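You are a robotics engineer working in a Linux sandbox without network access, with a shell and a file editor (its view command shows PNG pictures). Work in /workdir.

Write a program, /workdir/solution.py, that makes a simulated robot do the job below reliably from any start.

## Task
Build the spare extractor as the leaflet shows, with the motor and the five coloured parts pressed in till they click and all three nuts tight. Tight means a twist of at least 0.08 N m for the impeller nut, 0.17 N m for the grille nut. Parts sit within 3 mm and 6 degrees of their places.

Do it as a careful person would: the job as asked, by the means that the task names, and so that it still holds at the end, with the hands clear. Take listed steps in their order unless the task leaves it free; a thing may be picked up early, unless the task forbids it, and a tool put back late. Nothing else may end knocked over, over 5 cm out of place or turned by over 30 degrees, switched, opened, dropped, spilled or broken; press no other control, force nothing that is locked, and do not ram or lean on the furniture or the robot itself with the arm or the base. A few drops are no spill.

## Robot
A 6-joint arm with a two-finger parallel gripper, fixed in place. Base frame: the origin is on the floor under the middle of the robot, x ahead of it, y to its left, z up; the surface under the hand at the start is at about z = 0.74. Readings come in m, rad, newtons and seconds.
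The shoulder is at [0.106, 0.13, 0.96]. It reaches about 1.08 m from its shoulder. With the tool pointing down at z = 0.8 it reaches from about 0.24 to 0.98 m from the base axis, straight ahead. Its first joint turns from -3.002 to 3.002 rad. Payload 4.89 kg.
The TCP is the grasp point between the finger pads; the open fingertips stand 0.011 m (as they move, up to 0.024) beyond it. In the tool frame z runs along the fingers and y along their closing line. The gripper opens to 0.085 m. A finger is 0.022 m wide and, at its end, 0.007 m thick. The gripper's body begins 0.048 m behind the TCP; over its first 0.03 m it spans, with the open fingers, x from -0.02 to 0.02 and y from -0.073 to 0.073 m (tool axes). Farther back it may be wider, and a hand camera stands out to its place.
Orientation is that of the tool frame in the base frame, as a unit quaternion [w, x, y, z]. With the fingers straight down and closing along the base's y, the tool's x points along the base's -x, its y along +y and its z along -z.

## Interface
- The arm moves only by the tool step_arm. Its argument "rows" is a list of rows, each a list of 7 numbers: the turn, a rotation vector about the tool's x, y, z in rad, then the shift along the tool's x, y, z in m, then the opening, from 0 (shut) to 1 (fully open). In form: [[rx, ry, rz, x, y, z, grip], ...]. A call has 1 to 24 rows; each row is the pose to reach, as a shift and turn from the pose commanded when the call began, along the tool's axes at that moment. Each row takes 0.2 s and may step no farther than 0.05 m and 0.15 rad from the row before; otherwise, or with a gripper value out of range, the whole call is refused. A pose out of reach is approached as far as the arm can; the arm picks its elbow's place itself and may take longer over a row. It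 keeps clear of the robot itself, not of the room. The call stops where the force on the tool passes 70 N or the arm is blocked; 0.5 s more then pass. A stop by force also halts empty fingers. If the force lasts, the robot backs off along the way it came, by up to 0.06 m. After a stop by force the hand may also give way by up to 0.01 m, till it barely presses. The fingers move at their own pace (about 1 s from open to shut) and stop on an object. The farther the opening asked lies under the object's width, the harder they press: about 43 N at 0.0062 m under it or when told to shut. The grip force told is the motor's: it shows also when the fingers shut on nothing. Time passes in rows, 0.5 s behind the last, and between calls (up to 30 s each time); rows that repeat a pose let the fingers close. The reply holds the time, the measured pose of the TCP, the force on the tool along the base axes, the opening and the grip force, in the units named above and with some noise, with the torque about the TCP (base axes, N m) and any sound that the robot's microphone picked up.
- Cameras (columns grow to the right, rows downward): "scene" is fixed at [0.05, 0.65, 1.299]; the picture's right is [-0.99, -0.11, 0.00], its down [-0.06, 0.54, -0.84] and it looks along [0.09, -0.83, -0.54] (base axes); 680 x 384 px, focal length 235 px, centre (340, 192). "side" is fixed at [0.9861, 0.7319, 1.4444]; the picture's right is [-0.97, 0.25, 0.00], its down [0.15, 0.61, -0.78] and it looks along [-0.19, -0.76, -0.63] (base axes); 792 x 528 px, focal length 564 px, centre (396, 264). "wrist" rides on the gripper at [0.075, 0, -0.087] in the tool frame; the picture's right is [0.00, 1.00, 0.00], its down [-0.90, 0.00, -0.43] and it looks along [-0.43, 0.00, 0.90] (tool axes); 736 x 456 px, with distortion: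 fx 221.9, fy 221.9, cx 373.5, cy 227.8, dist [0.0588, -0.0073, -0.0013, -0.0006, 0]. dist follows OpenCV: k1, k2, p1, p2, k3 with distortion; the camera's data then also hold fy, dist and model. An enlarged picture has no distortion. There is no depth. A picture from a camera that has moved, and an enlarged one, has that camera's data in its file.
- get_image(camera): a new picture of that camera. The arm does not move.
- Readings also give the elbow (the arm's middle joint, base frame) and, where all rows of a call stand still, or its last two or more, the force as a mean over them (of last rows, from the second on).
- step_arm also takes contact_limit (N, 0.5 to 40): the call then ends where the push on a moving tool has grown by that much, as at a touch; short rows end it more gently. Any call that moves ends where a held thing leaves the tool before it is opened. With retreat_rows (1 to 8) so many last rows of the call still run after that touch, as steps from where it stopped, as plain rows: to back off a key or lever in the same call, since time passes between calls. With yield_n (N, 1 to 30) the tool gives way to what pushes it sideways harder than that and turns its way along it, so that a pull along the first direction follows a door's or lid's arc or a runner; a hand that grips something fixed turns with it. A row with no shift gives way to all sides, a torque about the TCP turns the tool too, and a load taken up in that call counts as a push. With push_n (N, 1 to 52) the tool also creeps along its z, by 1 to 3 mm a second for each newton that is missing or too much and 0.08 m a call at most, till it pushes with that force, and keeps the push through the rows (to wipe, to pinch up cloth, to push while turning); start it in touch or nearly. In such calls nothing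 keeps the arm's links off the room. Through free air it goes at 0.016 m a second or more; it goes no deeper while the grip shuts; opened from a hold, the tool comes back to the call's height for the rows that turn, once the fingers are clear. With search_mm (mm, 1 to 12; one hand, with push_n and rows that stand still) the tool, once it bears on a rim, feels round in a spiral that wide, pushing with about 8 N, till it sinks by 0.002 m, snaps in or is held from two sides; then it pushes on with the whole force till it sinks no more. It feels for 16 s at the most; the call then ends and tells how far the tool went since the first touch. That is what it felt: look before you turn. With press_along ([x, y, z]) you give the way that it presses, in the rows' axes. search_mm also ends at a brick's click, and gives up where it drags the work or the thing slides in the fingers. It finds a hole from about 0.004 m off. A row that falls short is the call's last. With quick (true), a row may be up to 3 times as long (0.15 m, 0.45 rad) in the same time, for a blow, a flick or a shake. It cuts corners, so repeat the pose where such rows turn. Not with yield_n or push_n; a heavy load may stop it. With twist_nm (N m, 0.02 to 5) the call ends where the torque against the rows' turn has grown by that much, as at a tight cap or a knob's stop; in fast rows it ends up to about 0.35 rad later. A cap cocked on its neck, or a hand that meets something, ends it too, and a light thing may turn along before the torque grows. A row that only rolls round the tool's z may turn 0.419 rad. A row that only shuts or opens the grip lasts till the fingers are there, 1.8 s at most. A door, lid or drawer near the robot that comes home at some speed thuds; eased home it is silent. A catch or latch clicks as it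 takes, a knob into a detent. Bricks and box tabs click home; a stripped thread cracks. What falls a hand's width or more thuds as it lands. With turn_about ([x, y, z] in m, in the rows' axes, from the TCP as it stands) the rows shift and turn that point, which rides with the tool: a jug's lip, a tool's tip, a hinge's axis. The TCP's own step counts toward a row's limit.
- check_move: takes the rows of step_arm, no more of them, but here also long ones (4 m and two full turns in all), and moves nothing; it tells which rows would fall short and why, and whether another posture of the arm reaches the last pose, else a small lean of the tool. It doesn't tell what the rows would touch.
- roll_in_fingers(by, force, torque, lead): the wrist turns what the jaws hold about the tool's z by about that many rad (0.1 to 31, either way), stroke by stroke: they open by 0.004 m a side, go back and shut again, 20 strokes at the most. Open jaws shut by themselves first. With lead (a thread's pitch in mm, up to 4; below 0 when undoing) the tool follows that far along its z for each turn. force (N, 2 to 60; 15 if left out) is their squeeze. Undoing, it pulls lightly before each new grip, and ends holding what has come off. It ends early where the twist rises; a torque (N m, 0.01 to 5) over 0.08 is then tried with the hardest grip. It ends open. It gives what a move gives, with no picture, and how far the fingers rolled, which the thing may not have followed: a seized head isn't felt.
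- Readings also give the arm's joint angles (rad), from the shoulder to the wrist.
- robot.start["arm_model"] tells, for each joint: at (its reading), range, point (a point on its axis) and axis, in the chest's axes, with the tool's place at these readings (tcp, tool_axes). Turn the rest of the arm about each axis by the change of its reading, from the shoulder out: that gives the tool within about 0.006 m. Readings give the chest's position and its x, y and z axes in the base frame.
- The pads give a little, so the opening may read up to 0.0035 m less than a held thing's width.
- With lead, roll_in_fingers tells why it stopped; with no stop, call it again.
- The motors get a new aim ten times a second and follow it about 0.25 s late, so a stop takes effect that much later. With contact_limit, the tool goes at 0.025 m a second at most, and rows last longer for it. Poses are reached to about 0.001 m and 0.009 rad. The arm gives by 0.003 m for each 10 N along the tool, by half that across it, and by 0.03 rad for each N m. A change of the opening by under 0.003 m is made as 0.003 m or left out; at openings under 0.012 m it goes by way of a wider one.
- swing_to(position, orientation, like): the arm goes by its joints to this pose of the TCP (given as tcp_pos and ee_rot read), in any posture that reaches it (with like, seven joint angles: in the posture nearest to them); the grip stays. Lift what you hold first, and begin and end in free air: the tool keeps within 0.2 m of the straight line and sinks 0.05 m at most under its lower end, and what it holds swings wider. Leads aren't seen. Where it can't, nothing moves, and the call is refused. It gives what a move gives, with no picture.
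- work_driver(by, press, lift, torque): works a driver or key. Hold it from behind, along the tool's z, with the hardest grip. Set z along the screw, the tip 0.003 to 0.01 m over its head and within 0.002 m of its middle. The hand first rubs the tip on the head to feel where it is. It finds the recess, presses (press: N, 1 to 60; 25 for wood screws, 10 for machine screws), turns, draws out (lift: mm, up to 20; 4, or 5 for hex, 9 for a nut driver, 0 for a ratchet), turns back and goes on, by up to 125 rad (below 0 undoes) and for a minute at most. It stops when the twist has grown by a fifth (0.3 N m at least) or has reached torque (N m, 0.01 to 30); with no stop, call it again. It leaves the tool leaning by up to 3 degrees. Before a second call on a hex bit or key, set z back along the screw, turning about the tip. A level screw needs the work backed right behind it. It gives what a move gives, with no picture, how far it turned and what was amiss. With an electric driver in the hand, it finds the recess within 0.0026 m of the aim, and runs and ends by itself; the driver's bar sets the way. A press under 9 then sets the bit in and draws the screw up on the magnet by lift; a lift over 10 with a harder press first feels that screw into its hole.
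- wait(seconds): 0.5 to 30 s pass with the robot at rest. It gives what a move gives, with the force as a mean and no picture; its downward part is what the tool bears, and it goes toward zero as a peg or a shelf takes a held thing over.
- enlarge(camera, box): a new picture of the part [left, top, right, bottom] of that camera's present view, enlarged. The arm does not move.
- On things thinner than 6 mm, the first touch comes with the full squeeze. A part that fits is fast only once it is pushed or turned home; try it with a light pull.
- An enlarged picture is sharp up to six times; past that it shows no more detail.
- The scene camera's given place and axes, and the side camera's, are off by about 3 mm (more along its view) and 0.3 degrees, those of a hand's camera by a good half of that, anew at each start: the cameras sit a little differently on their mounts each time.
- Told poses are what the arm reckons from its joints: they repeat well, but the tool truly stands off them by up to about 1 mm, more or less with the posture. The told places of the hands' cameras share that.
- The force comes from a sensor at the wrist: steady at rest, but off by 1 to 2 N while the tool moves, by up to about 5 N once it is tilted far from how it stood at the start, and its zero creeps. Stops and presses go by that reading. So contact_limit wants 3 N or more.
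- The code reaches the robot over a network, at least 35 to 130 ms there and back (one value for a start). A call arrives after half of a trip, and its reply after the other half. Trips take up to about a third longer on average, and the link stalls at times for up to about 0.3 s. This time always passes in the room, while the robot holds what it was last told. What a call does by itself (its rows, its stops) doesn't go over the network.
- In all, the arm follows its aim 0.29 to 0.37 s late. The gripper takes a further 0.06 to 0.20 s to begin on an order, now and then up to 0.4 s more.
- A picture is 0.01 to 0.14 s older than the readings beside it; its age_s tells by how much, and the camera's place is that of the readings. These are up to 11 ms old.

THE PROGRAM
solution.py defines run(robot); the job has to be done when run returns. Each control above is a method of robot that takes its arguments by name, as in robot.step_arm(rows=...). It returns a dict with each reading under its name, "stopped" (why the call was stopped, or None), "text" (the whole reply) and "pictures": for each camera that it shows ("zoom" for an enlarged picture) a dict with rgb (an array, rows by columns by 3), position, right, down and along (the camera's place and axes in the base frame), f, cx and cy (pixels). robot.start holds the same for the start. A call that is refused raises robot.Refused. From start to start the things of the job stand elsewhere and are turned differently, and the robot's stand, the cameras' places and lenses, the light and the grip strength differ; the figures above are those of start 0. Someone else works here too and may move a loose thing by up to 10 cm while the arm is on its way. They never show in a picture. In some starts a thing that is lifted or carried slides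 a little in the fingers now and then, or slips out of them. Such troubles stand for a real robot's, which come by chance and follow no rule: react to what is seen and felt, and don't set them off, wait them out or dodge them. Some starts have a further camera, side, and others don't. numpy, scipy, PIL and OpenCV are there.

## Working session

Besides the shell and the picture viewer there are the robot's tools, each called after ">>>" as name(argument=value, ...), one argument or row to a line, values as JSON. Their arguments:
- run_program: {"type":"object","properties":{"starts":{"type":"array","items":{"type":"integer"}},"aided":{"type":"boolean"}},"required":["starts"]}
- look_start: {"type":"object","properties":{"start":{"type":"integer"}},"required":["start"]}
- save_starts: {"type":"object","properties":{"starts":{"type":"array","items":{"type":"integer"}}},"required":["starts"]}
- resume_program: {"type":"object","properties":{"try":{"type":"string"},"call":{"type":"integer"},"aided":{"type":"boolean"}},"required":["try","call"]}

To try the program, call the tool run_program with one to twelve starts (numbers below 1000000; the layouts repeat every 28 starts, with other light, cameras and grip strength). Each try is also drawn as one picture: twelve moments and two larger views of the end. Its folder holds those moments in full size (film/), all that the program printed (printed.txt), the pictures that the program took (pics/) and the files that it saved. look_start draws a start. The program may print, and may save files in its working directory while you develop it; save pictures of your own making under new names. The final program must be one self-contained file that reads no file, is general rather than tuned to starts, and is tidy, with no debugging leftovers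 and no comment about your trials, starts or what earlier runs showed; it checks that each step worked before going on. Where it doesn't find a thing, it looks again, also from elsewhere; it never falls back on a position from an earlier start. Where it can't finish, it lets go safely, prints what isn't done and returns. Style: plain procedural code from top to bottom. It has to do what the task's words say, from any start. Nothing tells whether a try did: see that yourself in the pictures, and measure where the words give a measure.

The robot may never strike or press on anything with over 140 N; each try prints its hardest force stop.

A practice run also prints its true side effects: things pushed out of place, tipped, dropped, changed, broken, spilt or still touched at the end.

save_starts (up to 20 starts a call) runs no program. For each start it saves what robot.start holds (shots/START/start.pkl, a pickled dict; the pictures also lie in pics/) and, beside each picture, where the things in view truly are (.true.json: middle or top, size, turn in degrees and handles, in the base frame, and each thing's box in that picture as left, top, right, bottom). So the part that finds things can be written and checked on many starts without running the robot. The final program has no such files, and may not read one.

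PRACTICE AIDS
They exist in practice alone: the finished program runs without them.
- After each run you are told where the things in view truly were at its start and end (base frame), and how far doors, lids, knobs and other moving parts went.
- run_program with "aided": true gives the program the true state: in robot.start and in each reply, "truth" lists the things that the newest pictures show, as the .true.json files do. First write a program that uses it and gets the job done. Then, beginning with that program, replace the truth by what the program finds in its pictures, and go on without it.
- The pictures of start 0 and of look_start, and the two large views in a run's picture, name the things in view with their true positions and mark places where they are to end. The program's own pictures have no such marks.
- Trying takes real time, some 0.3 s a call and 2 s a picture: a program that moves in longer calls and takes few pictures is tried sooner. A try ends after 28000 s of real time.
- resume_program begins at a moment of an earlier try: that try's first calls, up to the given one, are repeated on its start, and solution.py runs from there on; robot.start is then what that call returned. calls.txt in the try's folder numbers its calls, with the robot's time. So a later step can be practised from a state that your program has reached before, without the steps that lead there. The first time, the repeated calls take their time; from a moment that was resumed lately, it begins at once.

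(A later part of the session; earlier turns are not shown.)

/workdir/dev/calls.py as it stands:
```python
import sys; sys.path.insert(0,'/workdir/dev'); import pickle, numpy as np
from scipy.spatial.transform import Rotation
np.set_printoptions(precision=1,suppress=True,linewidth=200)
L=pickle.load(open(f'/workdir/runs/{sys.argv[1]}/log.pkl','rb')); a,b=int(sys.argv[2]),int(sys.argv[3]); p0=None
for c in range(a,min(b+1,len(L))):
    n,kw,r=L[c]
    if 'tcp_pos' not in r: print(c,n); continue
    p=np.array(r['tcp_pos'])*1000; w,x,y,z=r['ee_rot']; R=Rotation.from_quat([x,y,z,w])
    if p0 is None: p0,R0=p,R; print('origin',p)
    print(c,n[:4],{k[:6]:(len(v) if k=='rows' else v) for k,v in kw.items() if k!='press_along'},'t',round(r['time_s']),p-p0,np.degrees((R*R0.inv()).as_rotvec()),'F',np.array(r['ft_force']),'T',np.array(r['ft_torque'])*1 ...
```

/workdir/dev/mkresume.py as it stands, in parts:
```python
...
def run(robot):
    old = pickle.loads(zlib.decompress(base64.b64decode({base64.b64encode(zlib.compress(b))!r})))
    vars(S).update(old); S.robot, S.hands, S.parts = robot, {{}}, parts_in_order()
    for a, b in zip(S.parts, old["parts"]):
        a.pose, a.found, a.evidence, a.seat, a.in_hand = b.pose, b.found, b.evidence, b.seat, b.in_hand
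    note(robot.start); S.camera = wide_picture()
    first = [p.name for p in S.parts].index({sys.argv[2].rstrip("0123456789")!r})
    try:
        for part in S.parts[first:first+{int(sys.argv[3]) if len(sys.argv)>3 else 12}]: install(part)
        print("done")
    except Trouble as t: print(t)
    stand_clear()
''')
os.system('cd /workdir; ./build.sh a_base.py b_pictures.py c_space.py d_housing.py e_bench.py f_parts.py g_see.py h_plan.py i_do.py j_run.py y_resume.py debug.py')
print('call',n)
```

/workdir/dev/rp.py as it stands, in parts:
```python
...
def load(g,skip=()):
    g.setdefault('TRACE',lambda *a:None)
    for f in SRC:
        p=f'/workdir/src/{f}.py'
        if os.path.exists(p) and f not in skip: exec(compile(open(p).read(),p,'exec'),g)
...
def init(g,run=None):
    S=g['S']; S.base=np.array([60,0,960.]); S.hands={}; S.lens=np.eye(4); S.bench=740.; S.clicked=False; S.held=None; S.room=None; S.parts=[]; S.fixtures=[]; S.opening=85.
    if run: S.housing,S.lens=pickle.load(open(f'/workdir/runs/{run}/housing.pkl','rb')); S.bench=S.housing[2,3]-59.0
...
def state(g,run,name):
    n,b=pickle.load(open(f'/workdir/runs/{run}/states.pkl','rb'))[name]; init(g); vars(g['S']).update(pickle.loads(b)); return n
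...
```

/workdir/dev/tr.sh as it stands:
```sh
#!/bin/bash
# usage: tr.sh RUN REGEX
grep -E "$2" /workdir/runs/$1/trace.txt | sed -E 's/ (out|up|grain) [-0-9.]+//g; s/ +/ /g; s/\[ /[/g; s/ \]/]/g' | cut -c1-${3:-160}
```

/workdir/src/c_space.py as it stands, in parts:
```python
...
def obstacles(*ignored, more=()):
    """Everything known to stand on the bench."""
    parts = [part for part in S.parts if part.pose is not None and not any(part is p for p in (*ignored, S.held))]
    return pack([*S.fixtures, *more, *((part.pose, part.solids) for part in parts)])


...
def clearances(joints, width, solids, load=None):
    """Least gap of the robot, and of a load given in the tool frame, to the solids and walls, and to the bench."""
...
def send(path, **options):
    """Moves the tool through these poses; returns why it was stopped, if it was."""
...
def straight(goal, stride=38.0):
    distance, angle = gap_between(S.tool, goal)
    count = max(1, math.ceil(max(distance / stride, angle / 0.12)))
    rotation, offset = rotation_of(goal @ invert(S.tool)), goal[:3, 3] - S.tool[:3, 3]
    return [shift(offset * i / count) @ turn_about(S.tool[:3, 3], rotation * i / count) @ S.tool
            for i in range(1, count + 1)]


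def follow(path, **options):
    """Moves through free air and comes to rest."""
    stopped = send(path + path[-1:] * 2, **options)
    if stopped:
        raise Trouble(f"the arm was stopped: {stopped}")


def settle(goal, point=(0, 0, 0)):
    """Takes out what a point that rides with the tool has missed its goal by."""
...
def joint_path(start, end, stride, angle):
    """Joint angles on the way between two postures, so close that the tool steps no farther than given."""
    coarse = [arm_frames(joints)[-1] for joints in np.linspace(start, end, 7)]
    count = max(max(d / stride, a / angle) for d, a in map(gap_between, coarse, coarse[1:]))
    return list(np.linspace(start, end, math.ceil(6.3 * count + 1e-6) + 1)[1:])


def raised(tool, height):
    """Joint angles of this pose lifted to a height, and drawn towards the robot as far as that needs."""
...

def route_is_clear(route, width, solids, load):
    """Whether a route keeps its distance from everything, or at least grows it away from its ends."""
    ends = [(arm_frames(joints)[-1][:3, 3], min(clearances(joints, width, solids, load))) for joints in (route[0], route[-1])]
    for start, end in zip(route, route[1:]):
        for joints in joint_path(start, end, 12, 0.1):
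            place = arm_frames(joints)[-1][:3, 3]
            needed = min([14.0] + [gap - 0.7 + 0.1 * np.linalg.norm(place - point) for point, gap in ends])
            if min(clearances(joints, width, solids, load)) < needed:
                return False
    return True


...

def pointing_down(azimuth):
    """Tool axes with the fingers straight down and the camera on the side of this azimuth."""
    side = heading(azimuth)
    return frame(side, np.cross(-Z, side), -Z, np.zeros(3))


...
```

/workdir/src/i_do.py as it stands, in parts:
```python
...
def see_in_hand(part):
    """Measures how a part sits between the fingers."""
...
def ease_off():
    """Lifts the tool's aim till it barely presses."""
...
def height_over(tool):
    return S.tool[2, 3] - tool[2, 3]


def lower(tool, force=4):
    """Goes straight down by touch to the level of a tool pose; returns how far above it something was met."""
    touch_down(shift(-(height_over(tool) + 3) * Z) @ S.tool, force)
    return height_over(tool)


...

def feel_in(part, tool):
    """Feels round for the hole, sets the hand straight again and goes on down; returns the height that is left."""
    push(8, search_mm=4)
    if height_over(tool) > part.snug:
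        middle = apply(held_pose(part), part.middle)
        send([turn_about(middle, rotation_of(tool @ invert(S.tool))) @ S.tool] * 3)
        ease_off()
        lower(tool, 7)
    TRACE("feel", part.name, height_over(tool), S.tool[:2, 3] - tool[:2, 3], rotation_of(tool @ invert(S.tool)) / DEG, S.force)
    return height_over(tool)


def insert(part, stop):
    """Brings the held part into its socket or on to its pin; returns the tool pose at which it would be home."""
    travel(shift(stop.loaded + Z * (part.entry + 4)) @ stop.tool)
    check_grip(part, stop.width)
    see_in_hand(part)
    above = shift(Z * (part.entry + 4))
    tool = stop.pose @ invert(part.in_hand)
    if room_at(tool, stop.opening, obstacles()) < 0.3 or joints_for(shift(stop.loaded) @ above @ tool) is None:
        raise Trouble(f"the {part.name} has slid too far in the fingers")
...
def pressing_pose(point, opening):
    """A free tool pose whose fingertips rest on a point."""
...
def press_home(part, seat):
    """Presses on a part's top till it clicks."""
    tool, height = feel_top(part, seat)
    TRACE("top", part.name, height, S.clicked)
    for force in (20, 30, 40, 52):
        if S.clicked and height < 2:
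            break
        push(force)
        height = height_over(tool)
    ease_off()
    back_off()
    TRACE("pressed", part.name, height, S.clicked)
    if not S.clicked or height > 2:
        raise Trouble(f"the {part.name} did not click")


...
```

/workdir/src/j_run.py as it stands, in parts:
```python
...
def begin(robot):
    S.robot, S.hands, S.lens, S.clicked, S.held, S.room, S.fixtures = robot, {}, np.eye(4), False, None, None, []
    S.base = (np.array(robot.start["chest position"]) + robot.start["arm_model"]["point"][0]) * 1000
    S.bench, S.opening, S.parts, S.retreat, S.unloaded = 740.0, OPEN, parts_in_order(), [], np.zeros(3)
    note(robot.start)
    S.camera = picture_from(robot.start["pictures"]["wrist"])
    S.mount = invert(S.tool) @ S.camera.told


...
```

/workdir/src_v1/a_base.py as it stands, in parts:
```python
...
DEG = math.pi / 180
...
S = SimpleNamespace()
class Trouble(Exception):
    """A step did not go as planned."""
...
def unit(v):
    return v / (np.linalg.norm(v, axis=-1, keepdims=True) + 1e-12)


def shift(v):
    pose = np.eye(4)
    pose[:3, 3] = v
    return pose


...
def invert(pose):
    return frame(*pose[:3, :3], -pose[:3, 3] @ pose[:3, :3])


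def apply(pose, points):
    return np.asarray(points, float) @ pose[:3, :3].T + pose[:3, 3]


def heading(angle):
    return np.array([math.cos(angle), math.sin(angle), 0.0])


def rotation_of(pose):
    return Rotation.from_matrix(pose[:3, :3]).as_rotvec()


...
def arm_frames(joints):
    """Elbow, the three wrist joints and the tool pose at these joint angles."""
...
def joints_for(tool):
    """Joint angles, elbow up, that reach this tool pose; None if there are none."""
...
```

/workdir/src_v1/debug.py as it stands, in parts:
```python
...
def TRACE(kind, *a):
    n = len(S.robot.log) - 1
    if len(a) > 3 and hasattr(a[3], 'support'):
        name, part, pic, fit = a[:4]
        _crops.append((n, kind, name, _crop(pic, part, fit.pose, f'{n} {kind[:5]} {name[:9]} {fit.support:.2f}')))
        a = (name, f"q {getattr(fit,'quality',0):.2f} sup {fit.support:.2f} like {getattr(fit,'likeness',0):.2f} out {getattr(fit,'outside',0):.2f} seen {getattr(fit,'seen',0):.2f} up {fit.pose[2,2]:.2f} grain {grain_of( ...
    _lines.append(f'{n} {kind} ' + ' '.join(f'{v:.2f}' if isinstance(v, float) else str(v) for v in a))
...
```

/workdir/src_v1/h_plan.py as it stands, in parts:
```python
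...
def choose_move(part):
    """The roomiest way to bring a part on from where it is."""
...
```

View /workdir/dev/a.png

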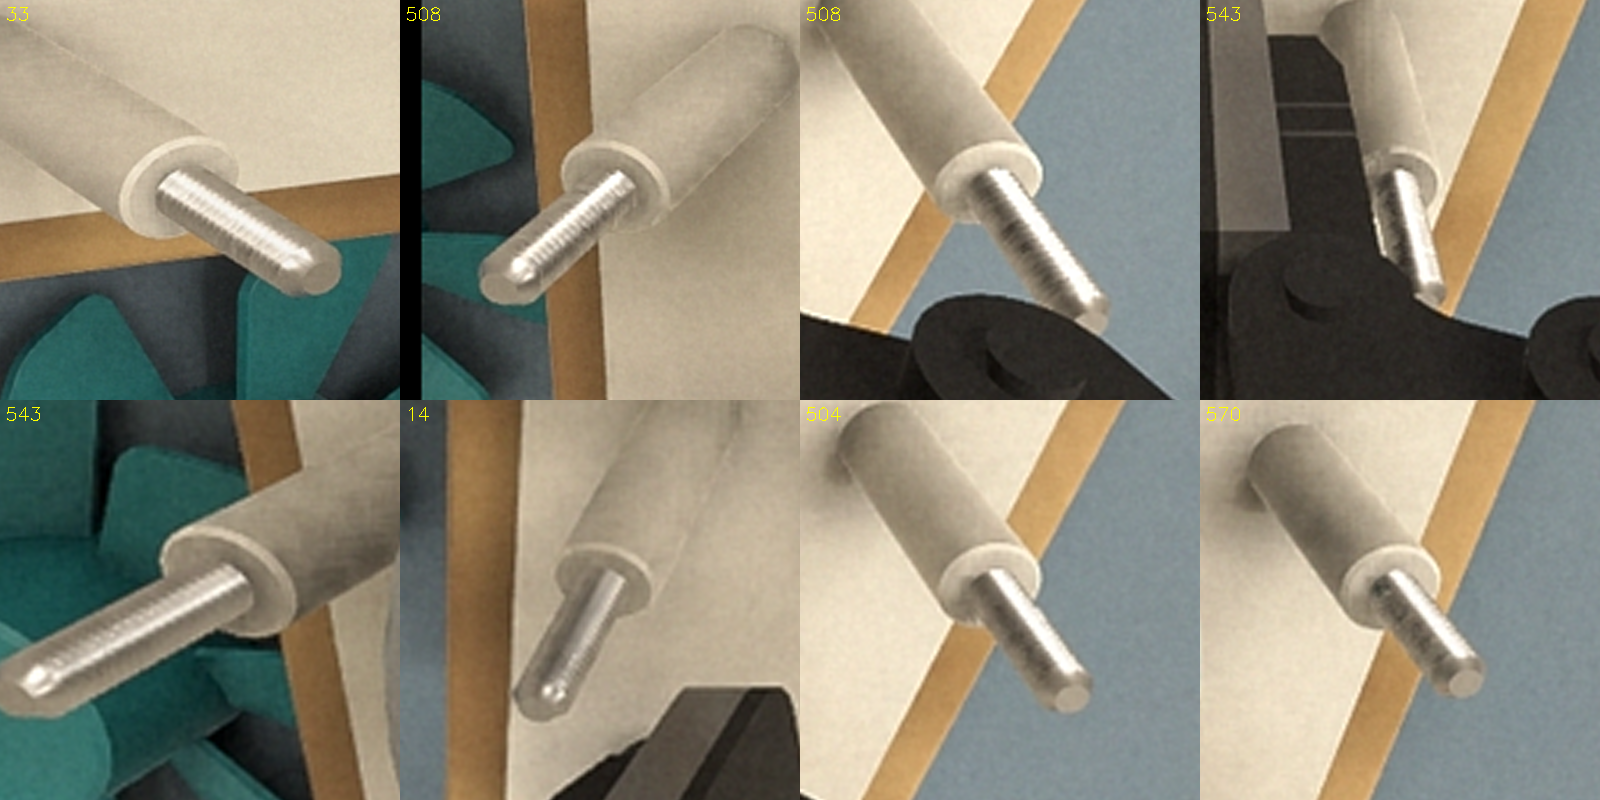

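```bash
cd /workdir && python - <<'E'
import sys; sys.path.insert(0,'dev'); import rp, cv2, numpy as np, pickle
np.set_printoptions(precision=1,suppress=True,linewidth=200)
g={}; rp.load(g); S=g['S']
run='024_start1'; L=rp.log(run); rp.state(g,run,'grille1'); H=g['invert'](S.housing)
last={}
for c,(n,kw,r) in enumerate(L):
    if not r.get('pictures') or c<480: continue
    for t in r.get('truth',[]):
        p=g['apply'](H,np.array(t['centre'])*1000)
        if abs(p[0])<95 and abs(p[1])<95 and t['name'] not in('fan grille','grille nut') and p[2]<45 and np.linalg.norm(p-last.get(t['name'],0))>0.9:
            last[t['name']]=p; print(c,t['name'],p,t.get('size'),t.get('tilt',''))
print(L[665][2]['truth'][0])
E
dev/tr.sh 024_start1 '(insert|top|pressed|feel)' 100 | head -32;  python dev/calls.py 024_start1 1255 1271 30 | cut -c1-170
```

```text
480 timer module [-64.5 -71.4  12.8] [0.036, 0.022, 0.027] 0
480 humidity sensor [ 69.1 -70.7  13.8] [0.026, 0.018, 0.027] 4
480 terminal block [-62.3  70.7  12.8] [0.04, 0.016, 0.027] 0
480 motor capacitor [69.9 65.7 13.8] [0.02, 0.02, 0.027] 5
480 pilot lamp [  1.2 -76.4  13.8] [0.014, 0.014, 0.027] 0
507 fan motor [ 1.3 -1.4 38.8] [0.04, 0.04, 0.08] 0
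526 fan motor [ 2.  -0.7  0.8] [0.04, 0.04, 0.08] 0
542 inlet ring [ 1.3 -1.4 32.8] [0.104, 0.104, 0.028] 0
553 inlet ring [ 2.  -0.7 17.8] [0.104, 0.104, 0.028] 5
580 fan impeller [-0.1 -1.4 19.8] [0.085, 0.086, 0.025] 0
623 impeller nut [ 2.  -0.7 38.8] [0.026, 0.026, 0.013] 0
677 inlet ring [ 2.7 -0.  18.8] [0.104, 0.104, 0.028] 5
708 inlet ring [ 3.4  0.7 18.8] [0.104, 0.104, 0.028] 6
750 inlet ring [ 4.1  1.4 18.8] [0.104, 0.104, 0.028] 6
764 inlet ring [ 3.4  0.7 18.8] [0.104, 0.104, 0.028] 6
782 inlet ring [ 4.1  1.4 18.8] [0.104, 0.104, 0.028] 6
822 inlet ring [ 3.4  0.7 18.8] [0.104, 0.104, 0.028] 6
850 inlet ring [ 4.1  1.4 18.8] [0.104, 0.104, 0.028] 6
864 inlet ring [ 3.4  0.7 18.8] [0.104, 0.104, 0.028] 6
1000 inlet ring [ 4.1  1.4 18.8] [0.104, 0.104, 0.028] 6
1014 inlet ring [ 3.4  0.7 18.8] [0.104, 0.104, 0.028] 6
1104 inlet ring [ 4.1  1.4 18.8] [0.104, 0.104, 0.028] 6
1166 inlet ring [ 3.4  0.7 18.8] [0.104, 0.104, 0.028] 6
1182 inlet ring [ 4.1  1.4 18.8] [0.104, 0.104, 0.028] 6
1199 inlet ring [ 3.4  0.7 19.8] [0.104, 0.104, 0.028] 6
1227 inlet ring [ 3.4  0.7 18.8] [0.104, 0.104, 0.028] 6
1273 inlet ring [ 2.  -0.7 13.8] [0.104, 0.104, 0.028] 0
{'name': 'inlet ring', 'centre': [0.799, -0.234, 0.817], 'size': [0.104, 0.104, 0.028], 'yaw': 54.0, 'tilt': 5, 'foot_top_z': [0.798, 0.837]}
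117 insert terminal block 0 0 7.45 4.55 [-0.35 0.32] [-0.6 0.7 3.7]
122 top terminal block 4.51 False
129 pressed terminal block -0.19 True
183 insert humidity sensor 0 0 6.96 4.46 [-0.27 -0.53] [0.9 -0.6 3.]
191 top humidity sensor 5.31 False
194 STOPPED stopped in row 3: the force on the tool passed its limit at 70 N (the readings are from 
194 push 40 [-96. -1.39 50.78] [-0.5 0.1 1.4] stopped in row 3: the force on the tool passed its lim
195 pressed humidity sensor 0.11 True
275 insert timer 0 0 8.30 6.20 [-0.01 0.1] [-0.4 -0.6 4.1]
280 top timer 8.02 False
288 pressed timer -0.18 True
353 insert pilot lamp 0 0 1.17 -0.13 [-0.16 -0.15] [0.9 -0.2 3.2]
358 top pilot lamp 0.07 True
359 pressed pilot lamp 0.07 True
428 insert capacitor 0 0 4.26 -1.24 [0.47 -0.3] [3.6 -0.6 2.]
437 top capacitor 1.12 True
438 pressed capacitor 1.12 True
513 insert motor 0 0 1.07 1.07 [0.06 -0.28] [0.5 -0.9 -1.8]
518 top motor 1.42 False
524 pressed motor 0.12 True
549 STOPPED stopped in row 6: it sank and bears again, or is held from two sides; the commanded pose
549 push 8 [24.6 42.61 37.98] [1.6 -0.2 1.6] stopped in row 6: it sank and bears again, or is held f
549 feel inlet ring 0.44 [-0.55 0.26] [3.77 -0.61 -0.15] [1.6 -0.2 1.6]
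549 insert inlet ring 0 0 7.14 0.44 [-0.55 0.26] [1.6 -0.2 1.6]
573 STOPPED stopped in row 6: it sank and bears again, or is held from two sides; the commanded pose
573 push 8 [-0.3 -0.69 53.78] [0.8 -0.4 1.2] stopped in row 6: it sank and bears again, or is held f
575 feel impeller 9.11 [-0.45 0.03] [-0.34 0.13 -0.17] [0.4 -0.4 0.7]
576 STOPPED stopped in row 6: it sank and bears again, or is held from two sides; the commanded pose
576 push 8 [-0.2 -0.49 44.68] [0.6 -0.6 1.] stopped in row 6: it sank and bears again, or is held fr
576 feel impeller 0.01 [-0.35 0.23] [-0.27 -0.38 -0.17] [0.6 -0.6 1.]
576 insert impeller 0 0 19.61 0.01 [-0.35 0.23] [0.6 -0.6 1.]
602 insert impeller nut 0 0 5.71 5.71 [-0.54 -0.21] [-0.3 -1.1 0.3]
1255 enlarge
origin [ 800.5 -233.7  876.7]
1256 step {'rows': 3} t 2682 [0. 0. 0.] [0. 0. 0.] F [ 0.1 -0.1 -0.5] T [-2.  2.  1.] w 47.6 
1257 step {'rows': 3} t 2683 [1.  1.1 1. ] [0. 0. 0.] F [ 0.1  0.  -0.9] T [-1.  2. -1.] w 47.6 
1258 step {'rows': 3} t 2684 [ 0.  -0.1  0.8] [0. 0. 0.] F [-0.4  0.1 -0.8] T [-3. -4. -1.] w 47.6 
1259 step {'rows': 24, 'contac': 4} t 2689 [  0.2  -0.3 -16.7] [-0.2 -0.3  0.2] F [-0.1  0.1  0.4] T [-5.  0.  0.] w 47.6 : the force o
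1260 step {'rows': 6, 'push_n': 8, 'search': 4} t 2706 [ -0.9   3.1 -18.9] [-0.6  0.2 -0.3] F [-0.8 -7.3  8.3] T [-15.   9. -26.] w 47.6 
1261 step {'rows': 3} t 2707 [ -0.9   3.2 -19. ] [-0.1  0.3  0.2] F [-0.2 -6.1  7.3] T [-20.   3. -39.] w 47.6 
1262 step {'rows': 3} t 2709 [ -1.    3.2 -18.9] [-0.1  0.3  0.2] F [ 0.8 -6.8  4.5] T [-17.  23. -45.] w 47.6 
1263 step {'rows': 3} t 2710 [ -1.    3.2 -18.9] [0.1 0.4 0.2] F [ 0.4 -4.4  2.1] T [-14.   5. -44.] w 47.6 
1264 step {'rows': 3} t 2711 [ -0.9   3.1 -18.9] [0.1 0.4 0.3] F [ 0.6 -4.6  2. ] T [ -9.   3. -39.] w 47.6 
1265 step {'rows': 3} t 2712 [ -0.8   2.9 -18.8] [0.2 0.3 0.4] F [ 0.5 -3.   0. ] T [ -7.   3. -25.] w 47.6 
1266 step {'rows': 6, 'contac': 7} t 2714 [ -0.9   3.1 -18.9] [0.1 0.4 0.3] F [ 0.2 -3.7 -0.2] T [ -6.   0. -11.] w 47.6  the force on
1267 step {'rows': 6, 'push_n': 8, 'search': 4} t 2731 [ -2.6   4.8 -23. ] [ 0.1 -0.   4.4] F [ 1.1 -0.4  4.6] T [ 15. -60.  -7.] w 47.1 
1268 step {'rows': 3} t 2732 [ -2.5   4.6 -23. ] [0.3 0.  4.6] F [ 1.5 -0.5  4.2] T [  0. -14. -24.] w 47.1 
1269 step {'rows': 3} t 2734 [ -2.3   4.5 -23. ] [0.3 0.1 4.6] F [-0.3 -1.   3. ] T [  3. -38.  -7.] w 47.1 
1270 step {'rows': 1} t 2735 [ -2.3   4.5 -23.1] [0.4 0.  4.6] F [ 0.3 -0.1  1.1] T [-1.  6.  0.] w 56.8 
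1271 step {'rows': 5} t 2737 [-2.5  4.5  7.1] [0.3 0.5 4.6] F [ 0.  -0.5  0. ] T [ 5.  1. -1.] w 56.8 
```

```bash
cd /workdir && grep -n "left the tool" -B6 -A6 runs/024_start2/trace.txt | cut -c1-170; python - <<'E'
import sys; sys.path.insert(0,'dev'); import rp, cv2, numpy as np, pickle
np.set_printoptions(precision=2,suppress=True,linewidth=200)
g={}; rp.load(g); S=g['S']; globals().update({k:v for k,v in g.items() if not k.startswith('__')})
def why(goal,width):
    solids, load = obstacles(), None if S.held is None else apply(S.held.in_hand, S.held.skin)
    lowest, target = min(S.tool[2, 3], goal[2, 3]), joints_for(goal)
    print('from',S.joints,S.tool[:3,3],'to',target,goal[:3,3])
    for rise in (0, 20, 40, 60, 85, 115, 150, 200, 270, 350):
        lifts = [raised(pose, lowest + rise) for pose in (S.tool, goal) if pose[2, 3] < lowest + rise]
        if any(j is None for j in lifts): print(rise,'unreach',[j is None for j in lifts]); continue
        route=[S.joints,*lifts,target]
        for w in {round(S.width),round(width or S.width)}:
            ends = [(arm_frames(joints)[-1][:3, 3], min(clearances(joints, w, solids, load))) for joints in (route[0], route[-1])]
            bad=None
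            for i,(a,b) in enumerate(zip(route,route[1:])):
                for joints in joint_path(a,b,12,0.1):
                    place = arm_frames(joints)[-1][:3, 3]; needed = min([14.0] + [gap - 0.7 + 0.1 * np.linalg.norm(place - point) for point, gap in ends]); c=clearances(joints,w,solids,load)
                    if min(c)<needed and not bad: bad=(i,place.round(),np.round(c,1),round(needed,1),[round(e[1],1) for e in ends])
            print(rise,w,bad)
st=pickle.load(open('runs/024_start0/states.pkl','rb')); print(list(st)[-7:])
rp.state(g,'024_start0','motor2'); part=S.parts[5]
tool=pressing_pose(apply(part.pose,Z*44),17); why(shift(Z*35)@tool,17)
rp.state(g,'024_start4','terminal block2'); part=S.parts[0]
a,b=choose_move(part); why(shift(a.empty)@a.tool,a.opening)
rp.state(g,'024_start6','terminal block1'); part=S.parts[0]
a,b=choose_move(part); S.tool=shift(a.loaded)@a.tool; S.joints=joints_for(S.tool); S.width=a.width; S.held=part; part.in_hand=invert(a.tool)@a.pose; why(shift(b.loaded)@b.tool,None)
E
```

```text
52-128 push 40 [96.33 -5.48 50.58] [-1.6  0.9  3.9] stopped in row 3: the force on the tool passed its limit at 70 N (the readings are from after the stop); the commanded
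53-129 pressed terminal block -0.09 True
54-132 identify humidity sensor q 1.00 sup 1.00 like 1.00 out 0.00 seen 1.00 up 0.00 grain 0.18 err [-0.52  0.2  -0.32] 0.45
55-132 move humidity sensor 1.40 -0.71 26.00 40.00 None [ 0.  0. 32.] [ 0.  0. 32.]
56-134 hover humidity sensor q 0.96 sup 0.96 like 1.00 out 0.00 seen 1.00 up -0.00 grain 0.15 err [-1.01 -0.76 -0.21] [ 0.49  0.96 -0.  ]
57-139 grip humidity sensor 25.90 26.00 [-1.2  1.   0.1]
58:142 STOPPED stopped in row 6: the held thing left the tool; the commanded pose is now the measured one
59:142 TROUBLE the arm was stopped: stopped in row 6: the held thing left the tool; the commanded pose is now the measured one
60-145 identify humidity sensor q 0.88 sup 0.88 like 1.00 out 0.00 seen 1.00 up 0.00 grain 0.20 err [ 0.11 -0.98 -0.32] 0.45
61-148 identify humidity sensor q 0.98 sup 0.98 like 1.00 out 0.00 seen 1.00 up 0.00 grain 0.18 err [ 0.01 -0.53 -0.32] 0.45
62-150 identify humidity sensor q 0.96 sup 0.99 like 0.97 out 0.00 seen 1.00 up 0.00 grain 0.17 err [ 0.45 -0.75 -0.32] 0.45
63-153 identify humidity sensor q 0.96 sup 0.96 like 1.00 out 0.00 seen 1.00 up -0.00 grain 0.16 err [-0.07 -0.76 -0.32] 0.45
64-153 letter humidity sensor 0.94 1.00
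65-153 move humidity sensor 1.40 -0.71 26.00 40.00 None [ 0.  0. 32.] [ 0.  0. 32.]
['motor1', 'motor2', 'motor3', 'motor4', 'motor5', 'motor6', 'motor7']
from [-0.38  0.69  1.81  2.73  2.33  1.25] [ 642.5 -265.9  821.9] to [-0.66  0.54  1.68  2.23  1.57  1.17] [ 640.59 -279.56  842.26]
0 17 (0, array([ 643., -271.,  817.]), array([ 4.5, 51.8]), np.float64(5.4), [np.float64(5.4), np.float64(5.5)])
0 54 (0, array([ 643., -271.,  817.]), array([13.1, 54.6]), 14.0, [np.float64(17.9), np.float64(24.2)])
20 17 (0, array([ 643., -266.,  832.]), array([ 5.5, 67.6]), np.float64(5.8), [np.float64(5.4), np.float64(5.5)])
20 54 None
40 17 (0, array([ 643., -266.,  831.]), array([ 5.4, 67.4]), np.float64(5.7), [np.float64(5.4), np.float64(5.5)])
40 54 None
60 17 (0, array([ 643., -266.,  831.]), array([ 5.2, 67.3]), np.float64(5.7), [np.float64(5.4), np.float64(5.5)])
60 54 None
85 17 (0, array([ 643., -266.,  832.]), array([ 4.9, 67.9]), np.float64(5.8), [np.float64(5.4), np.float64(5.5)])
85 54 None
115 17 (0, array([ 644., -266.,  832.]), array([ 4.6, 67.6]), np.float64(5.8), [np.float64(5.4), np.float64(5.5)])
115 54 None
150 17 (0, array([ 644., -266.,  832.]), array([ 4.2, 67.8]), np.float64(5.8), [np.float64(5.4), np.float64(5.5)])
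150 54 None
200 17 (0, array([ 644., -266.,  831.]), array([ 3.8, 67.3]), np.float64(5.8), [np.float64(5.4), np.float64(5.5)])
200 54 None
270 17 (0, array([ 645., -266.,  831.]), array([ 3.1, 66.8]), np.float64(5.7), [np.float64(5.4), np.float64(5.5)])
270 54 None
350 17 (0, array([ 646., -267.,  830.]), array([ 2.3, 66.3]), np.float64(5.7), [np.float64(5.4), np.float64(5.5)])
350 54 None
from [-1.03  0.69  1.48  2.19  1.57  0.04] [ 535.  -525.8  822.7] to [-1.33  0.56  2.21  3.12  0.85  2.08] [ 469.64 -441.67  817.  ]
0 85 (0, array([ 526., -521.,  806.]), array([11.7, 48.7]), 14.0, [np.float64(25.2), np.float64(15.0)])
0 54 (0, array([ 526., -521.,  806.]), array([11.7, 41.6]), 14.0, [np.float64(25.2), np.float64(15.0)])
20 85 (1, array([ 526., -521.,  823.]), array([11.8, 65.4]), 14.0, [np.float64(25.2), np.float64(15.0)])
20 54 (1, array([ 526., -521.,  823.]), array([11.8, 58.2]), 14.0, [np.float64(25.2), np.float64(15.0)])
40 85 (1, array([ 526., -521.,  844.]), array([11.8, 86.2]), 14.0, [np.float64(25.2), np.float64(15.0)])
40 54 (1, array([ 526., -521.,  844.]), array([11.8, 79. ]), 14.0, [np.float64(25.2), np.float64(15.0)])
60 85 (1, array([ 526., -521.,  865.]), array([ 11.8, 107. ]), 14.0, [np.float64(25.2), np.float64(15.0)])
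60 54 (1, array([ 526., -521.,  865.]), array([11.8, 99.9]), 14.0, [np.float64(25.2), np.float64(15.0)])
85 85 (1, array([ 526., -521.,  891.]), array([ 11.8, 133.1]), 14.0, [np.float64(25.2), np.float64(15.0)])
85 54 (1, array([ 526., -521.,  891.]), array([ 11.8, 125.9]), 14.0, [np.float64(25.2), np.float64(15.0)])
115 85 (1, array([ 526., -521.,  922.]), array([ 11.8, 164.4]), 14.0, [np.float64(25.2), np.float64(15.0)])
115 54 (1, array([ 526., -521.,  922.]), array([ 11.8, 157.2]), 14.0, [np.float64(25.2), np.float64(15.0)])
150 85 (1, array([ 526., -521.,  958.]), array([ 11.8, 200.9]), 14.0, [np.float64(25.2), np.float64(15.0)])
150 54 (1, array([ 526., -521.,  958.]), array([ 11.8, 193.7]), 14.0, [np.float64(25.2), np.float64(15.0)])
200 85 (1, array([ 526., -521., 1011.]), array([ 11.9, 252.9]), 14.0, [np.float64(25.2), np.float64(15.0)])
200 54 (1, array([ 526., -521., 1011.]), array([ 11.9, 245.8]), 14.0, [np.float64(25.2), np.float64(15.0)])
270 85 (1, array([ 526., -521., 1083.]), array([ 11.9, 325.6]), 14.0, [np.float64(25.2), np.float64(15.0)])
270 54 (1, array([ 526., -521., 1083.]), array([ 11.9, 318.4]), 14.0, [np.float64(25.2), np.float64(15.0)])
350 85 (0, array([ 551., -552.,  952.]), array([ 14. , 200.9]), 14.0, [np.float64(25.2), np.float64(15.0)])
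350 54 (0, array([ 551., -552.,  952.]), array([ 14. , 191.8]), 14.0, [np.float64(25.2), np.float64(15.0)])
from [-1.02  0.89  1.18  1.29  1.51  0.06] [ 486.62 -413.34  797.63] to [-1.33  0.56  2.29  3.13  0.83 -1.17] [ 462.61 -398.95  800.07]
0 40 (0, array([ 489., -419.,  778.]), array([31.2,  7.3]), 14.0, [np.float64(32.0), np.float64(32.0)])
20 40 (1, array([ 490., -425.,  782.]), array([23.1,  7.7]), 14.0, [np.float64(32.0), np.float64(32.0)])
40 40 (1, array([ 492., -431.,  790.]), array([16.2, 12.4]), 14.0, [np.float64(32.0), np.float64(32.0)])
60 40 (1, array([ 492., -434.,  808.]), array([13.1, 27.7]), 14.0, [np.float64(32.0), np.float64(32.0)])
85 40 (1, array([ 492., -435.,  836.]), array([13.1, 56.6]), 14.0, [np.float64(32.0), np.float64(32.0)])
115 40 (1, array([ 492., -435.,  871.]), array([13. , 91.3]), 14.0, [np.float64(32.0), np.float64(32.0)])
150 40 (1, array([ 492., -435.,  911.]), array([ 13.1, 131.5]), 14.0, [np.float64(32.0), np.float64(32.0)])
200 40 (1, array([ 492., -435.,  968.]), array([ 13.1, 188.6]), 14.0, [np.float64(32.0), np.float64(32.0)])
270 40 (1, array([ 492., -435., 1048.]), array([ 12.7, 267.9]), 14.0, [np.float64(32.0), np.float64(32.0)])
350 40 (1, array([ 495., -439., 1141.]), array([ 12.5, 362.9]), 14.0, [np.float64(32.0), np.float64(32.0)])
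```

```bash
cd /workdir && cat > dev/why.py <<'E'
import sys; sys.path.insert(0,'/workdir/dev'); import rp, cv2, numpy as np, pickle
np.set_printoptions(precision=2,suppress=True,linewidth=200,legacy='1.25')
rp.load(globals())
def why(goal,width,rises=(0,40,115,270)):
    solids, load = obstacles(), None if S.held is None else apply(S.held.in_hand, S.held.skin)
    lowest, target = min(S.tool[2, 3], goal[2, 3]), joints_for(goal)
    print('from',S.joints,S.tool[:3,3],'to',target,goal[:3,3])
    for rise in rises:
        lifts = [raised(pose, lowest + rise) for pose in (S.tool, goal) if pose[2, 3] < lowest + rise]
        if any(j is None for j in lifts): print(rise,'unreach',[j is None for j in lifts]); continue
        route=[S.joints,*lifts,target]
        for w in {round(S.width),round(width or S.width)}:
            ends = [(arm_frames(joints)[-1][:3, 3], min(clearances(joints, w, solids, load))) for joints in (route[0], route[-1])]
            bad=None
            for i,(a,b) in enumerate(zip(route,route[1:])):
                for joints in joint_path(a,b,12,0.1):
                    place = arm_frames(joints)[-1][:3, 3]; needed = min([14.0] + [gap - 0.7 + 0.1 * np.linalg.norm(place - point) for point, gap in ends]); c=clearances(joints,w,solids,load)
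                    if min(c)<needed and not bad: bad=(i,place.round(),np.round(c,1),round(needed,1),[round(e[1],1) for e in ends])
            print(rise,w,bad)
def state(run,name): return rp.state(globals(),run,name)
E
python - <<'E'
import sys; sys.path.insert(0,'/workdir/dev'); from why import *
for run in ('024_start0','024_start2'):
    st=pickle.load(open(f'/workdir/runs/{run}/states.pkl','rb')); state(run,list(st)[-1]); part=S.parts[5]
    tool=pressing_pose(apply(part.pose,Z*44),17); why(shift(Z*35)@tool,17)
E
dev/tr.sh 024_start0 'move|TROU' 120 | head -14; python dev/calls.py 024_start2 138 143 60 | cut -c1-200
```

```text
from [-0.33  0.83  1.16  2.    1.57  0.04] [ 834.2 -126.3  843.5] to [-0.33  0.82  1.14  1.95  1.57 -0.07] [ 834.13 -126.79  862.32]
0 48 None
0 17 (0, array([ 834., -127.,  853.]), array([ 5.5, 89.4]), 5.7, [5.4, 5.5])
40 48 None
40 17 (0, array([ 834., -127.,  853.]), array([ 5.5, 89.8]), 5.7, [5.4, 5.5])
115 48 None
115 17 (0, array([ 835., -127.,  853.]), array([ 5.5, 90. ]), 5.7, [5.4, 5.5])
270 48 None
270 17 (0, array([ 837., -128.,  853.]), array([ 5.4, 90. ]), 5.7, [5.4, 5.5])
from [-0.48  0.81  1.2   2.02  1.57  0.01] [ 799.5 -232.6  845.3] to [-0.48  0.79  1.18  1.97  1.57  0.04] [ 799.13 -232.91  863.28]
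0 48 None
0 17 (0, array([ 799., -233.,  854.]), array([ 5.4, 89.4]), 5.6, [5.3, 5.5])
40 48 None
40 17 (0, array([ 800., -233.,  854.]), array([ 5.3, 90. ]), 5.7, [5.3, 5.5])
115 48 None
115 17 (0, array([ 800., -233.,  854.]), array([ 5.3, 90.1]), 5.7, [5.3, 5.5])
270 48 None
270 17 (0, array([ 802., -234.,  854.]), array([ 5.3, 90. ]), 5.7, [5.3, 5.5])
51 move terminal block 1.40 -0.71 40.00 54.00 None [0. 0. 32.] [0. 0. 32.]
72 move terminal block 1.40 -1.00 16.00 30.00 (-64, 72, 0) [0. 0. 32.] [0. 0. 32.]
116 move humidity sensor 1.40 -0.71 26.00 40.00 None [0. 0. 32.] [0. 0. 32.]
139 move humidity sensor 1.40 -1.00 18.00 32.00 (68, -70, 0) [0. 0. 32.] [0. 0. 32.]
184 move timer 1.40 -0.71 36.00 50.00 None [0. 0. 32.] [0. 0. 32.]
206 move timer 1.40 -1.00 22.00 36.00 (-66, -70, 0) [0. 0. 32.] [0. 0. 32.]
240 move pilot lamp 1.14 -1.00 13.60 27.60 None [0. 0. 32.] [0. 0. 32.]
259 move pilot lamp 1.40 -0.71 13.60 27.60 None [0. 0. 32.] [0. 0. 32.]
281 move pilot lamp 1.40 -1.00 13.60 27.60 (0, -75, 0) [0. 0. 32.] [0. 0. 32.]
314 move capacitor 1.40 -1.00 19.60 33.60 None [0. 0. 32.] [0. 0. 32.]
336 move capacitor 1.40 -0.71 19.60 33.60 None [0. 0. 32.] [0. 0. 32.]
360 move capacitor 1.40 -1.00 19.60 33.60 (68, 68, 0) [0. 0. 32.] [0. 0. 32.]
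399 move motor 0.00 -1.00 40 54 None [0. 0. 32.] [0. 0. 32.]
418 move motor 0.00 -0.71 40 54 None [0. 0. 32.] [0. 0. 40.]
origin [ 553.6 -426.1  765.9]
138 step {'rows': 1} t 230 [0. 0. 0.] [0. 0. 0.] F [-1.4  1.4 -0.1] T [-15.  -9.  20.] w 25.9 
139 step {'rows': 3} t 231 [0. 0. 0.] [0. 0. 0.] F [-1.2  1.   0.1] T [-12.  -9.  17.] w 25.9 
140 step {'rows': 5} t 233 [ 0.  -0.1 32.8] [0. 0. 0.] F [-1.8  0.9 -0.5] T [ -7. -15.  17.] w 25.9 
141 step {'rows': 24} t 238 [-39.2  71.1  49.7] [-59.3 -85.  -96. ] F [-0.2  0.4 -0.6] T [-7.  0.  0.] w 25.9 
142 step {'rows': 6} t 240 [-48.5  82.9  34.9] [ -63.7  -95.5 -110.1] F [-0.8  0.7  0.3] T [-2. -8. 11.] w 19.3  the held thing left the tool; the commande
143 step {'rows': 10} t 243 [-78.   12.7 161.6] [ -35.6  -49.6 -143.5] F [-0.7  0.3  1.1] T [ -1. -11.  -1.] w 85.1 
```

```bash
cd /workdir && python - <<'E'
import sys; sys.path.insert(0,'dev'); from ed import sub
s=open('src/c_space.py').read()
a=s.index('def route_is_clear'); b=s.index('def pointing_down')
s=s[:a]+'''def route_is_clear(route, width, solids, load, margin):
    """Whether a route keeps this margin from everything, or at least grows it away from its ends."""
    ends = [(arm_frames(joints)[-1][:3, 3], min(clearances(joints, width, solids, load)))
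            for joints in (route[0], route[-1])]
    for start, end in zip(route, route[1:]):
        for joints in joint_path(start, end, 12, 0.1):
            place = arm_frames(joints)[-1][:3, 3]
            needed = min([margin] + [gap - 0.7 + (margin - 4) / 100 * np.linalg.norm(place - point)
                                     for point, gap in ends])
            if min(clearances(joints, width, solids, load)) < needed:
                return False
    return True


def routes(goal):
    """Ways to a pose, each with the margin that it should keep: low and direct ones first, then detours."""
    lowest, target = min(S.tool[2, 3], goal[2, 3]), joints_for(goal)
    inward = unit((S.housing[:3, 3] - S.tool[:3, 3]) * [1, 1, 0] + unit(S.base - S.tool[:3, 3]) * [300, 300, 0])
    for margin, detour in itertools.product((14, 5), (0, 80, 200)):
        for rise in (0, 20, 40, 60, 85, 115, 150, 200, 270, 350):
            lifts = [raised(pose, lowest + rise) for pose in (S.tool, goal)]
            if target is not None and all(joints is not None for joints in lifts):
                if detour:
                    lifts.insert(1, joints_for(shift(inward * detour) @ arm_frames(np.mean(lifts, 0))[-1]))
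                if lifts[1] is not None:
                    yield [S.joints, *lifts, target], margin


def travel(goal, width=None):
    """Goes to a pose by a clear route; an empty hand takes the given opening on the way."""
    solids, load = obstacles(), None if S.held is None else apply(S.held.in_hand, S.held.skin)
    widths = {round(S.width), round(S.width if width is None else width)}
    for route, margin in routes(goal):
        if all(route_is_clear(route, w, solids, load, margin) for w in widths):
            S.opening = S.opening if width is None else width
            path = [arm_frames(joints)[-1] for start, end in zip(route, route[1:])
                    for joints in joint_path(start, end, 36, 0.115)]
            return follow(path or [goal])
    raise Trouble("no clear way was found")


'''+s[b:]
open('src/c_space.py','w').write(s)
E
sed -n '/^def joint_path/,/^def route_is/p' src/c_space.py | head -20; grep -n "S.housing" src/d_housing.py | head -3
```

```text
def joint_path(start, end, stride, angle):
    """Joint angles on the way between two postures, so close that the tool steps no farther than given."""
    coarse = [arm_frames(joints)[-1] for joints in np.linspace(start, end, 7)]
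    count = max(max(d / stride, a / angle) for d, a in map(gap_between, coarse, coarse[1:]))
    return list(np.linspace(start, end, math.ceil(6.3 * count + 1e-6) + 1)[1:])


def raised(tool, height):
    """Joint angles of this pose lifted to a height, and drawn towards the robot as far as that needs."""
    inward = unit((S.base - tool[:3, 3]) * [1, 1, 0])
    for back in range(0, 400, 15):
        joints = joints_for(shift(Z * max(0, height - tool[2, 3]) + inward * back) @ tool)
        if joints is not None:
            return joints
    return None


def route_is_clear(route, width, solids, load, margin):
107:            S.housing = best.pose
115:    solids, yaw = obstacles(), rotation_of(S.housing)[2]
117:        tool = shift(apply(S.housing, place) + Z * fingertip(0)) @ pointing_down(yaw + spin)
```

```bash
cd /workdir && python - <<'E'
import sys; sys.path.insert(0,'dev'); from ed import sub
sub('c_space.py','''    inward = unit((S.housing[:3, 3] - S.tool[:3, 3]) * [1, 1, 0] + unit(S.base - S.tool[:3, 3]) * [300, 300, 0])
    for margin, detour in itertools.product((14, 5), (0, 80, 200)):
        for rise in (0, 20, 40, 60, 85, 115, 150, 200, 270, 350):
            lifts = [raised(pose, lowest + rise) for pose in (S.tool, goal)]
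            if target is not None and all(joints is not None for joints in lifts):
                if detour:
                    lifts.insert(1, joints_for(shift(inward * detour) @ arm_frames(np.mean(lifts, 0))[-1]))
                if lifts[1] is not None:
                    yield [S.joints, *lifts, target], margin
''','''    for margin, detour, rise in itertools.product((14, 5), (0, 60, 180), (0, 20, 40, 60, 85, 115, 150, 200, 270, 350)):
        route = [S.joints, raised(S.tool, lowest + rise), raised(goal, lowest + rise), target]
        if detour and all(joints is not None for joints in route):
            halfway = arm_frames((route[1] + route[2]) / 2)[-1]
            route.insert(2, joints_for(shift(detour * unit((S.home - halfway[:3, 3]) * [1, 1, 0])) @ halfway))
        if all(joints is not None for joints in route):
            yield route, margin
''')
sub('j_run.py','''    S.mount = invert(S.tool) @ S.camera.told''','''    S.mount, S.home = invert(S.tool) @ S.camera.told, S.tool[:3, 3]''')
sub('dev/rp.py',"S.opening=85.","S.opening=85.; S.home=np.array([580.,-42,1115])")
sub('dev/mkresume.py',"vars(S).update(old);","S.home = np.array([580., -42, 1115]); vars(S).update(old);")
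s=open('src/i_do.py').read()
a=s.index('def feel_in'); b=s.index('def insert')
s=s[:a]+'''def feel_in(part, tool):
    """Rubs the held part round under a light push till it sinks, and lowers it on; returns the height that is left."""
    centre, rim, down = S.tool, height_over(tool), [float(v) for v in -S.tool[2, :3]]
    for radius in (1.0, 1.6, 2.3, 3.0):
        ring = [radius * heading(angle) for angle in np.arange(12) * 30 * DEG]
        level = shift(Z * height_over(centre)) @ centre
        send([shift(offset) @ level for offset in ring], push_n=5, press_along=down)
        TRACE("rub", part.name, radius, height_over(tool), S.tool[:2, 3] - centre[:2, 3], S.force)
        if height_over(tool) < rim - 3:
            break
    ease_off()
    lower(tool, 6)
    TRACE("feel", part.name, height_over(tool), S.tool[:2, 3] - tool[:2, 3], rotation_of(tool @ invert(S.tool)) / DEG, S.force)
    return height_over(tool)


'''+s[b:]
s=s.replace("for force in (20, 30, 40, 52):","for force in (20, 26, 32, 38, 45, 52):")
open('src/i_do.py','w').write(s)
E
cat > src/z_exp.py <<'E'


def insert(part, stop):
    travel(shift(stop.loaded + Z * (part.entry + 4)) @ stop.tool)
    see_in_hand(part)
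    above = shift(Z * (part.entry + 4))
    tool = stop.pose @ invert(part.in_hand)
    follow(straight(shift(stop.loaded) @ above @ tool))
    S.retreat, S.release = [above @ tool, shift(stop.loaded) @ above @ tool], stop.opening
    follow(straight(shift(unit(stop.loaded) * 8) @ above @ tool, 12))
    seat = stop.pose
    offs = [(1.5, 0), (-1.5, 0), (0, 1.5), (0, -1.5), (0, 0)] if part.name in ("motor", "inlet ring", "impeller", "grille") else [(1.8, 0), (0, -1.8), (0, 0)]
    for n, (x, y) in enumerate(offs):
        see_in_hand(part)
        tool = shift([x, y, 0]) @ seat @ invert(part.in_hand)
        settle(above @ tool, part.in_hand[:3, 3])
        S.unloaded = S.force
        height = touched = lower(tool)
        before = np.inf
        while part.snug < height < before - 1:
            before, height = height, feel_in(part, tool)
        ease_off()
        TRACE("insert", part.name, x, y, touched, height, S.tool[:2, 3] - tool[:2, 3], S.force)
        if n == len(offs) - 1:
            return shift((S.tool - tool)[:3, 3] * [1, 1, 0]) @ tool, touched
        follow(straight(shift(Z * (part.entry + 4 - height)) @ S.tool, 5))
E
sed -i 's/j_run.py y_resume.py debug.py/j_run.py y_resume.py '"'+os.environ.get('X','')+'"' debug.py/' dev/mkresume.py; tail -2 dev/mkresume.py; python dev/mkresume.py 024_start3
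```

```text
os.system('cd /workdir; ./build.sh a_base.py b_pictures.py c_space.py d_housing.py e_bench.py f_parts.py g_see.py h_plan.py i_do.py j_run.py y_resume.py '+os.environ.get('X','')+' debug.py')
print('call',n)
{'terminal block0': 53, 'terminal block1': 79, 'terminal block2': 102, 'humidity sensor0': 142, 'humidity sensor1': 166, 'humidity sensor2': 190, 'timer0': 222, 'timer1': 244, 'timer2': 265, 'pilot lamp0': 304, 'pilot lamp1': 329, 'pilot lamp2': 350, 'capacitor0': 379, 'capacitor1': 401, 'capacitor2': 424, 'motor0': 459, 'motor1': 479, 'motor2': 502, 'inlet ring0': 539, 'impeller0': 567, 'impeller nut0': 606, 'grille0': 645, 'first grille nut0': 671, 'second grille nut0': 708}
```

```bash
cd /workdir && X=z_exp.py python dev/mkresume.py 024_start3 motor2 6
```

```text
1801 /workdir/solution.py
call 502
```

>>> resume_program(
  try="024_start3",
  call=502,
  aided=true,
)

```text
start 3: the program ran to its end; ended at 2492 s after 590 calls; force stops 1, the hardest at 83 N; side effects: none; picture: runs/025_start3/film.png
truly, at the start (base frame, m): inlet ring middle [0.455, -0.469, 0.754], turned 95.0 degrees; fan impeller middle [0.526, -0.311, 0.752], turned 42.0 degrees; fan grille middle [1.002, 0.02, 0.766], turned -120.0 degrees; timer module middle [0.692, -0.539, 0.751], turned -35.0 degrees; humidity sensor middle [0.788, -0.343, 0.749], turned -106.0 degrees; terminal block middle [0.358, -0.374, 0.748], turned -36.0 degrees; motor capacitor middle [0.752, 0.082, 0.75], turned 61.0 degrees; pilot lamp middle [0.737, -0.066, 0.747], turned 72.0 degrees; fan motor middle [0.607, -0.129, 0.76], turned 96.0 degrees; impeller nut middle [0.489, -0.234, 0.746], turned -113.0 degrees; grille nut middle [0.848, -0.165, 0.747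], turned -16.0 degrees; grille nut middle [0.839, -0.061, 0.747], turned 75.0 degrees
truly, at the end (base frame, m): inlet ring middle [0.728, -0.234, 0.813], turned 139.0 degrees; fan impeller middle [0.728, -0.235, 0.819], turned -88.0 degrees; fan grille middle [1.002, 0.02, 0.766], turned -120.0 degrees; timer module middle [0.726, -0.137, 0.813], turned 45.0 degrees; humidity sensor middle [0.631, -0.232, 0.813], turned -135.0 degrees; terminal block middle [0.825, -0.239, 0.813], turned 45.0 degrees; motor capacitor middle [0.728, -0.329, 0.812], turned 108.0 degrees; pilot lamp middle [0.675, -0.18, 0.813], turned 102.0 degrees; fan motor middle [0.728, -0.233, 0.8], turned 126.0 degrees; impeller nut middle [0.728, -0.233, 0.838], turned -13.0 degrees; grille nut middle [0.848, -0.165, 0.747], turned -16.0 degrees; grille nut middle [0.839, -0.061, 0.747], turned 75.0 degrees
the impeller nut did not get tight
the impeller nut was not found
the impeller nut was not found
the impeller nut was not found
the impeller nut was not found
the impeller nut was not found
the impeller nut could not be built in
calls 591 pictures 126 robot time 2491.7 cpu 56
```

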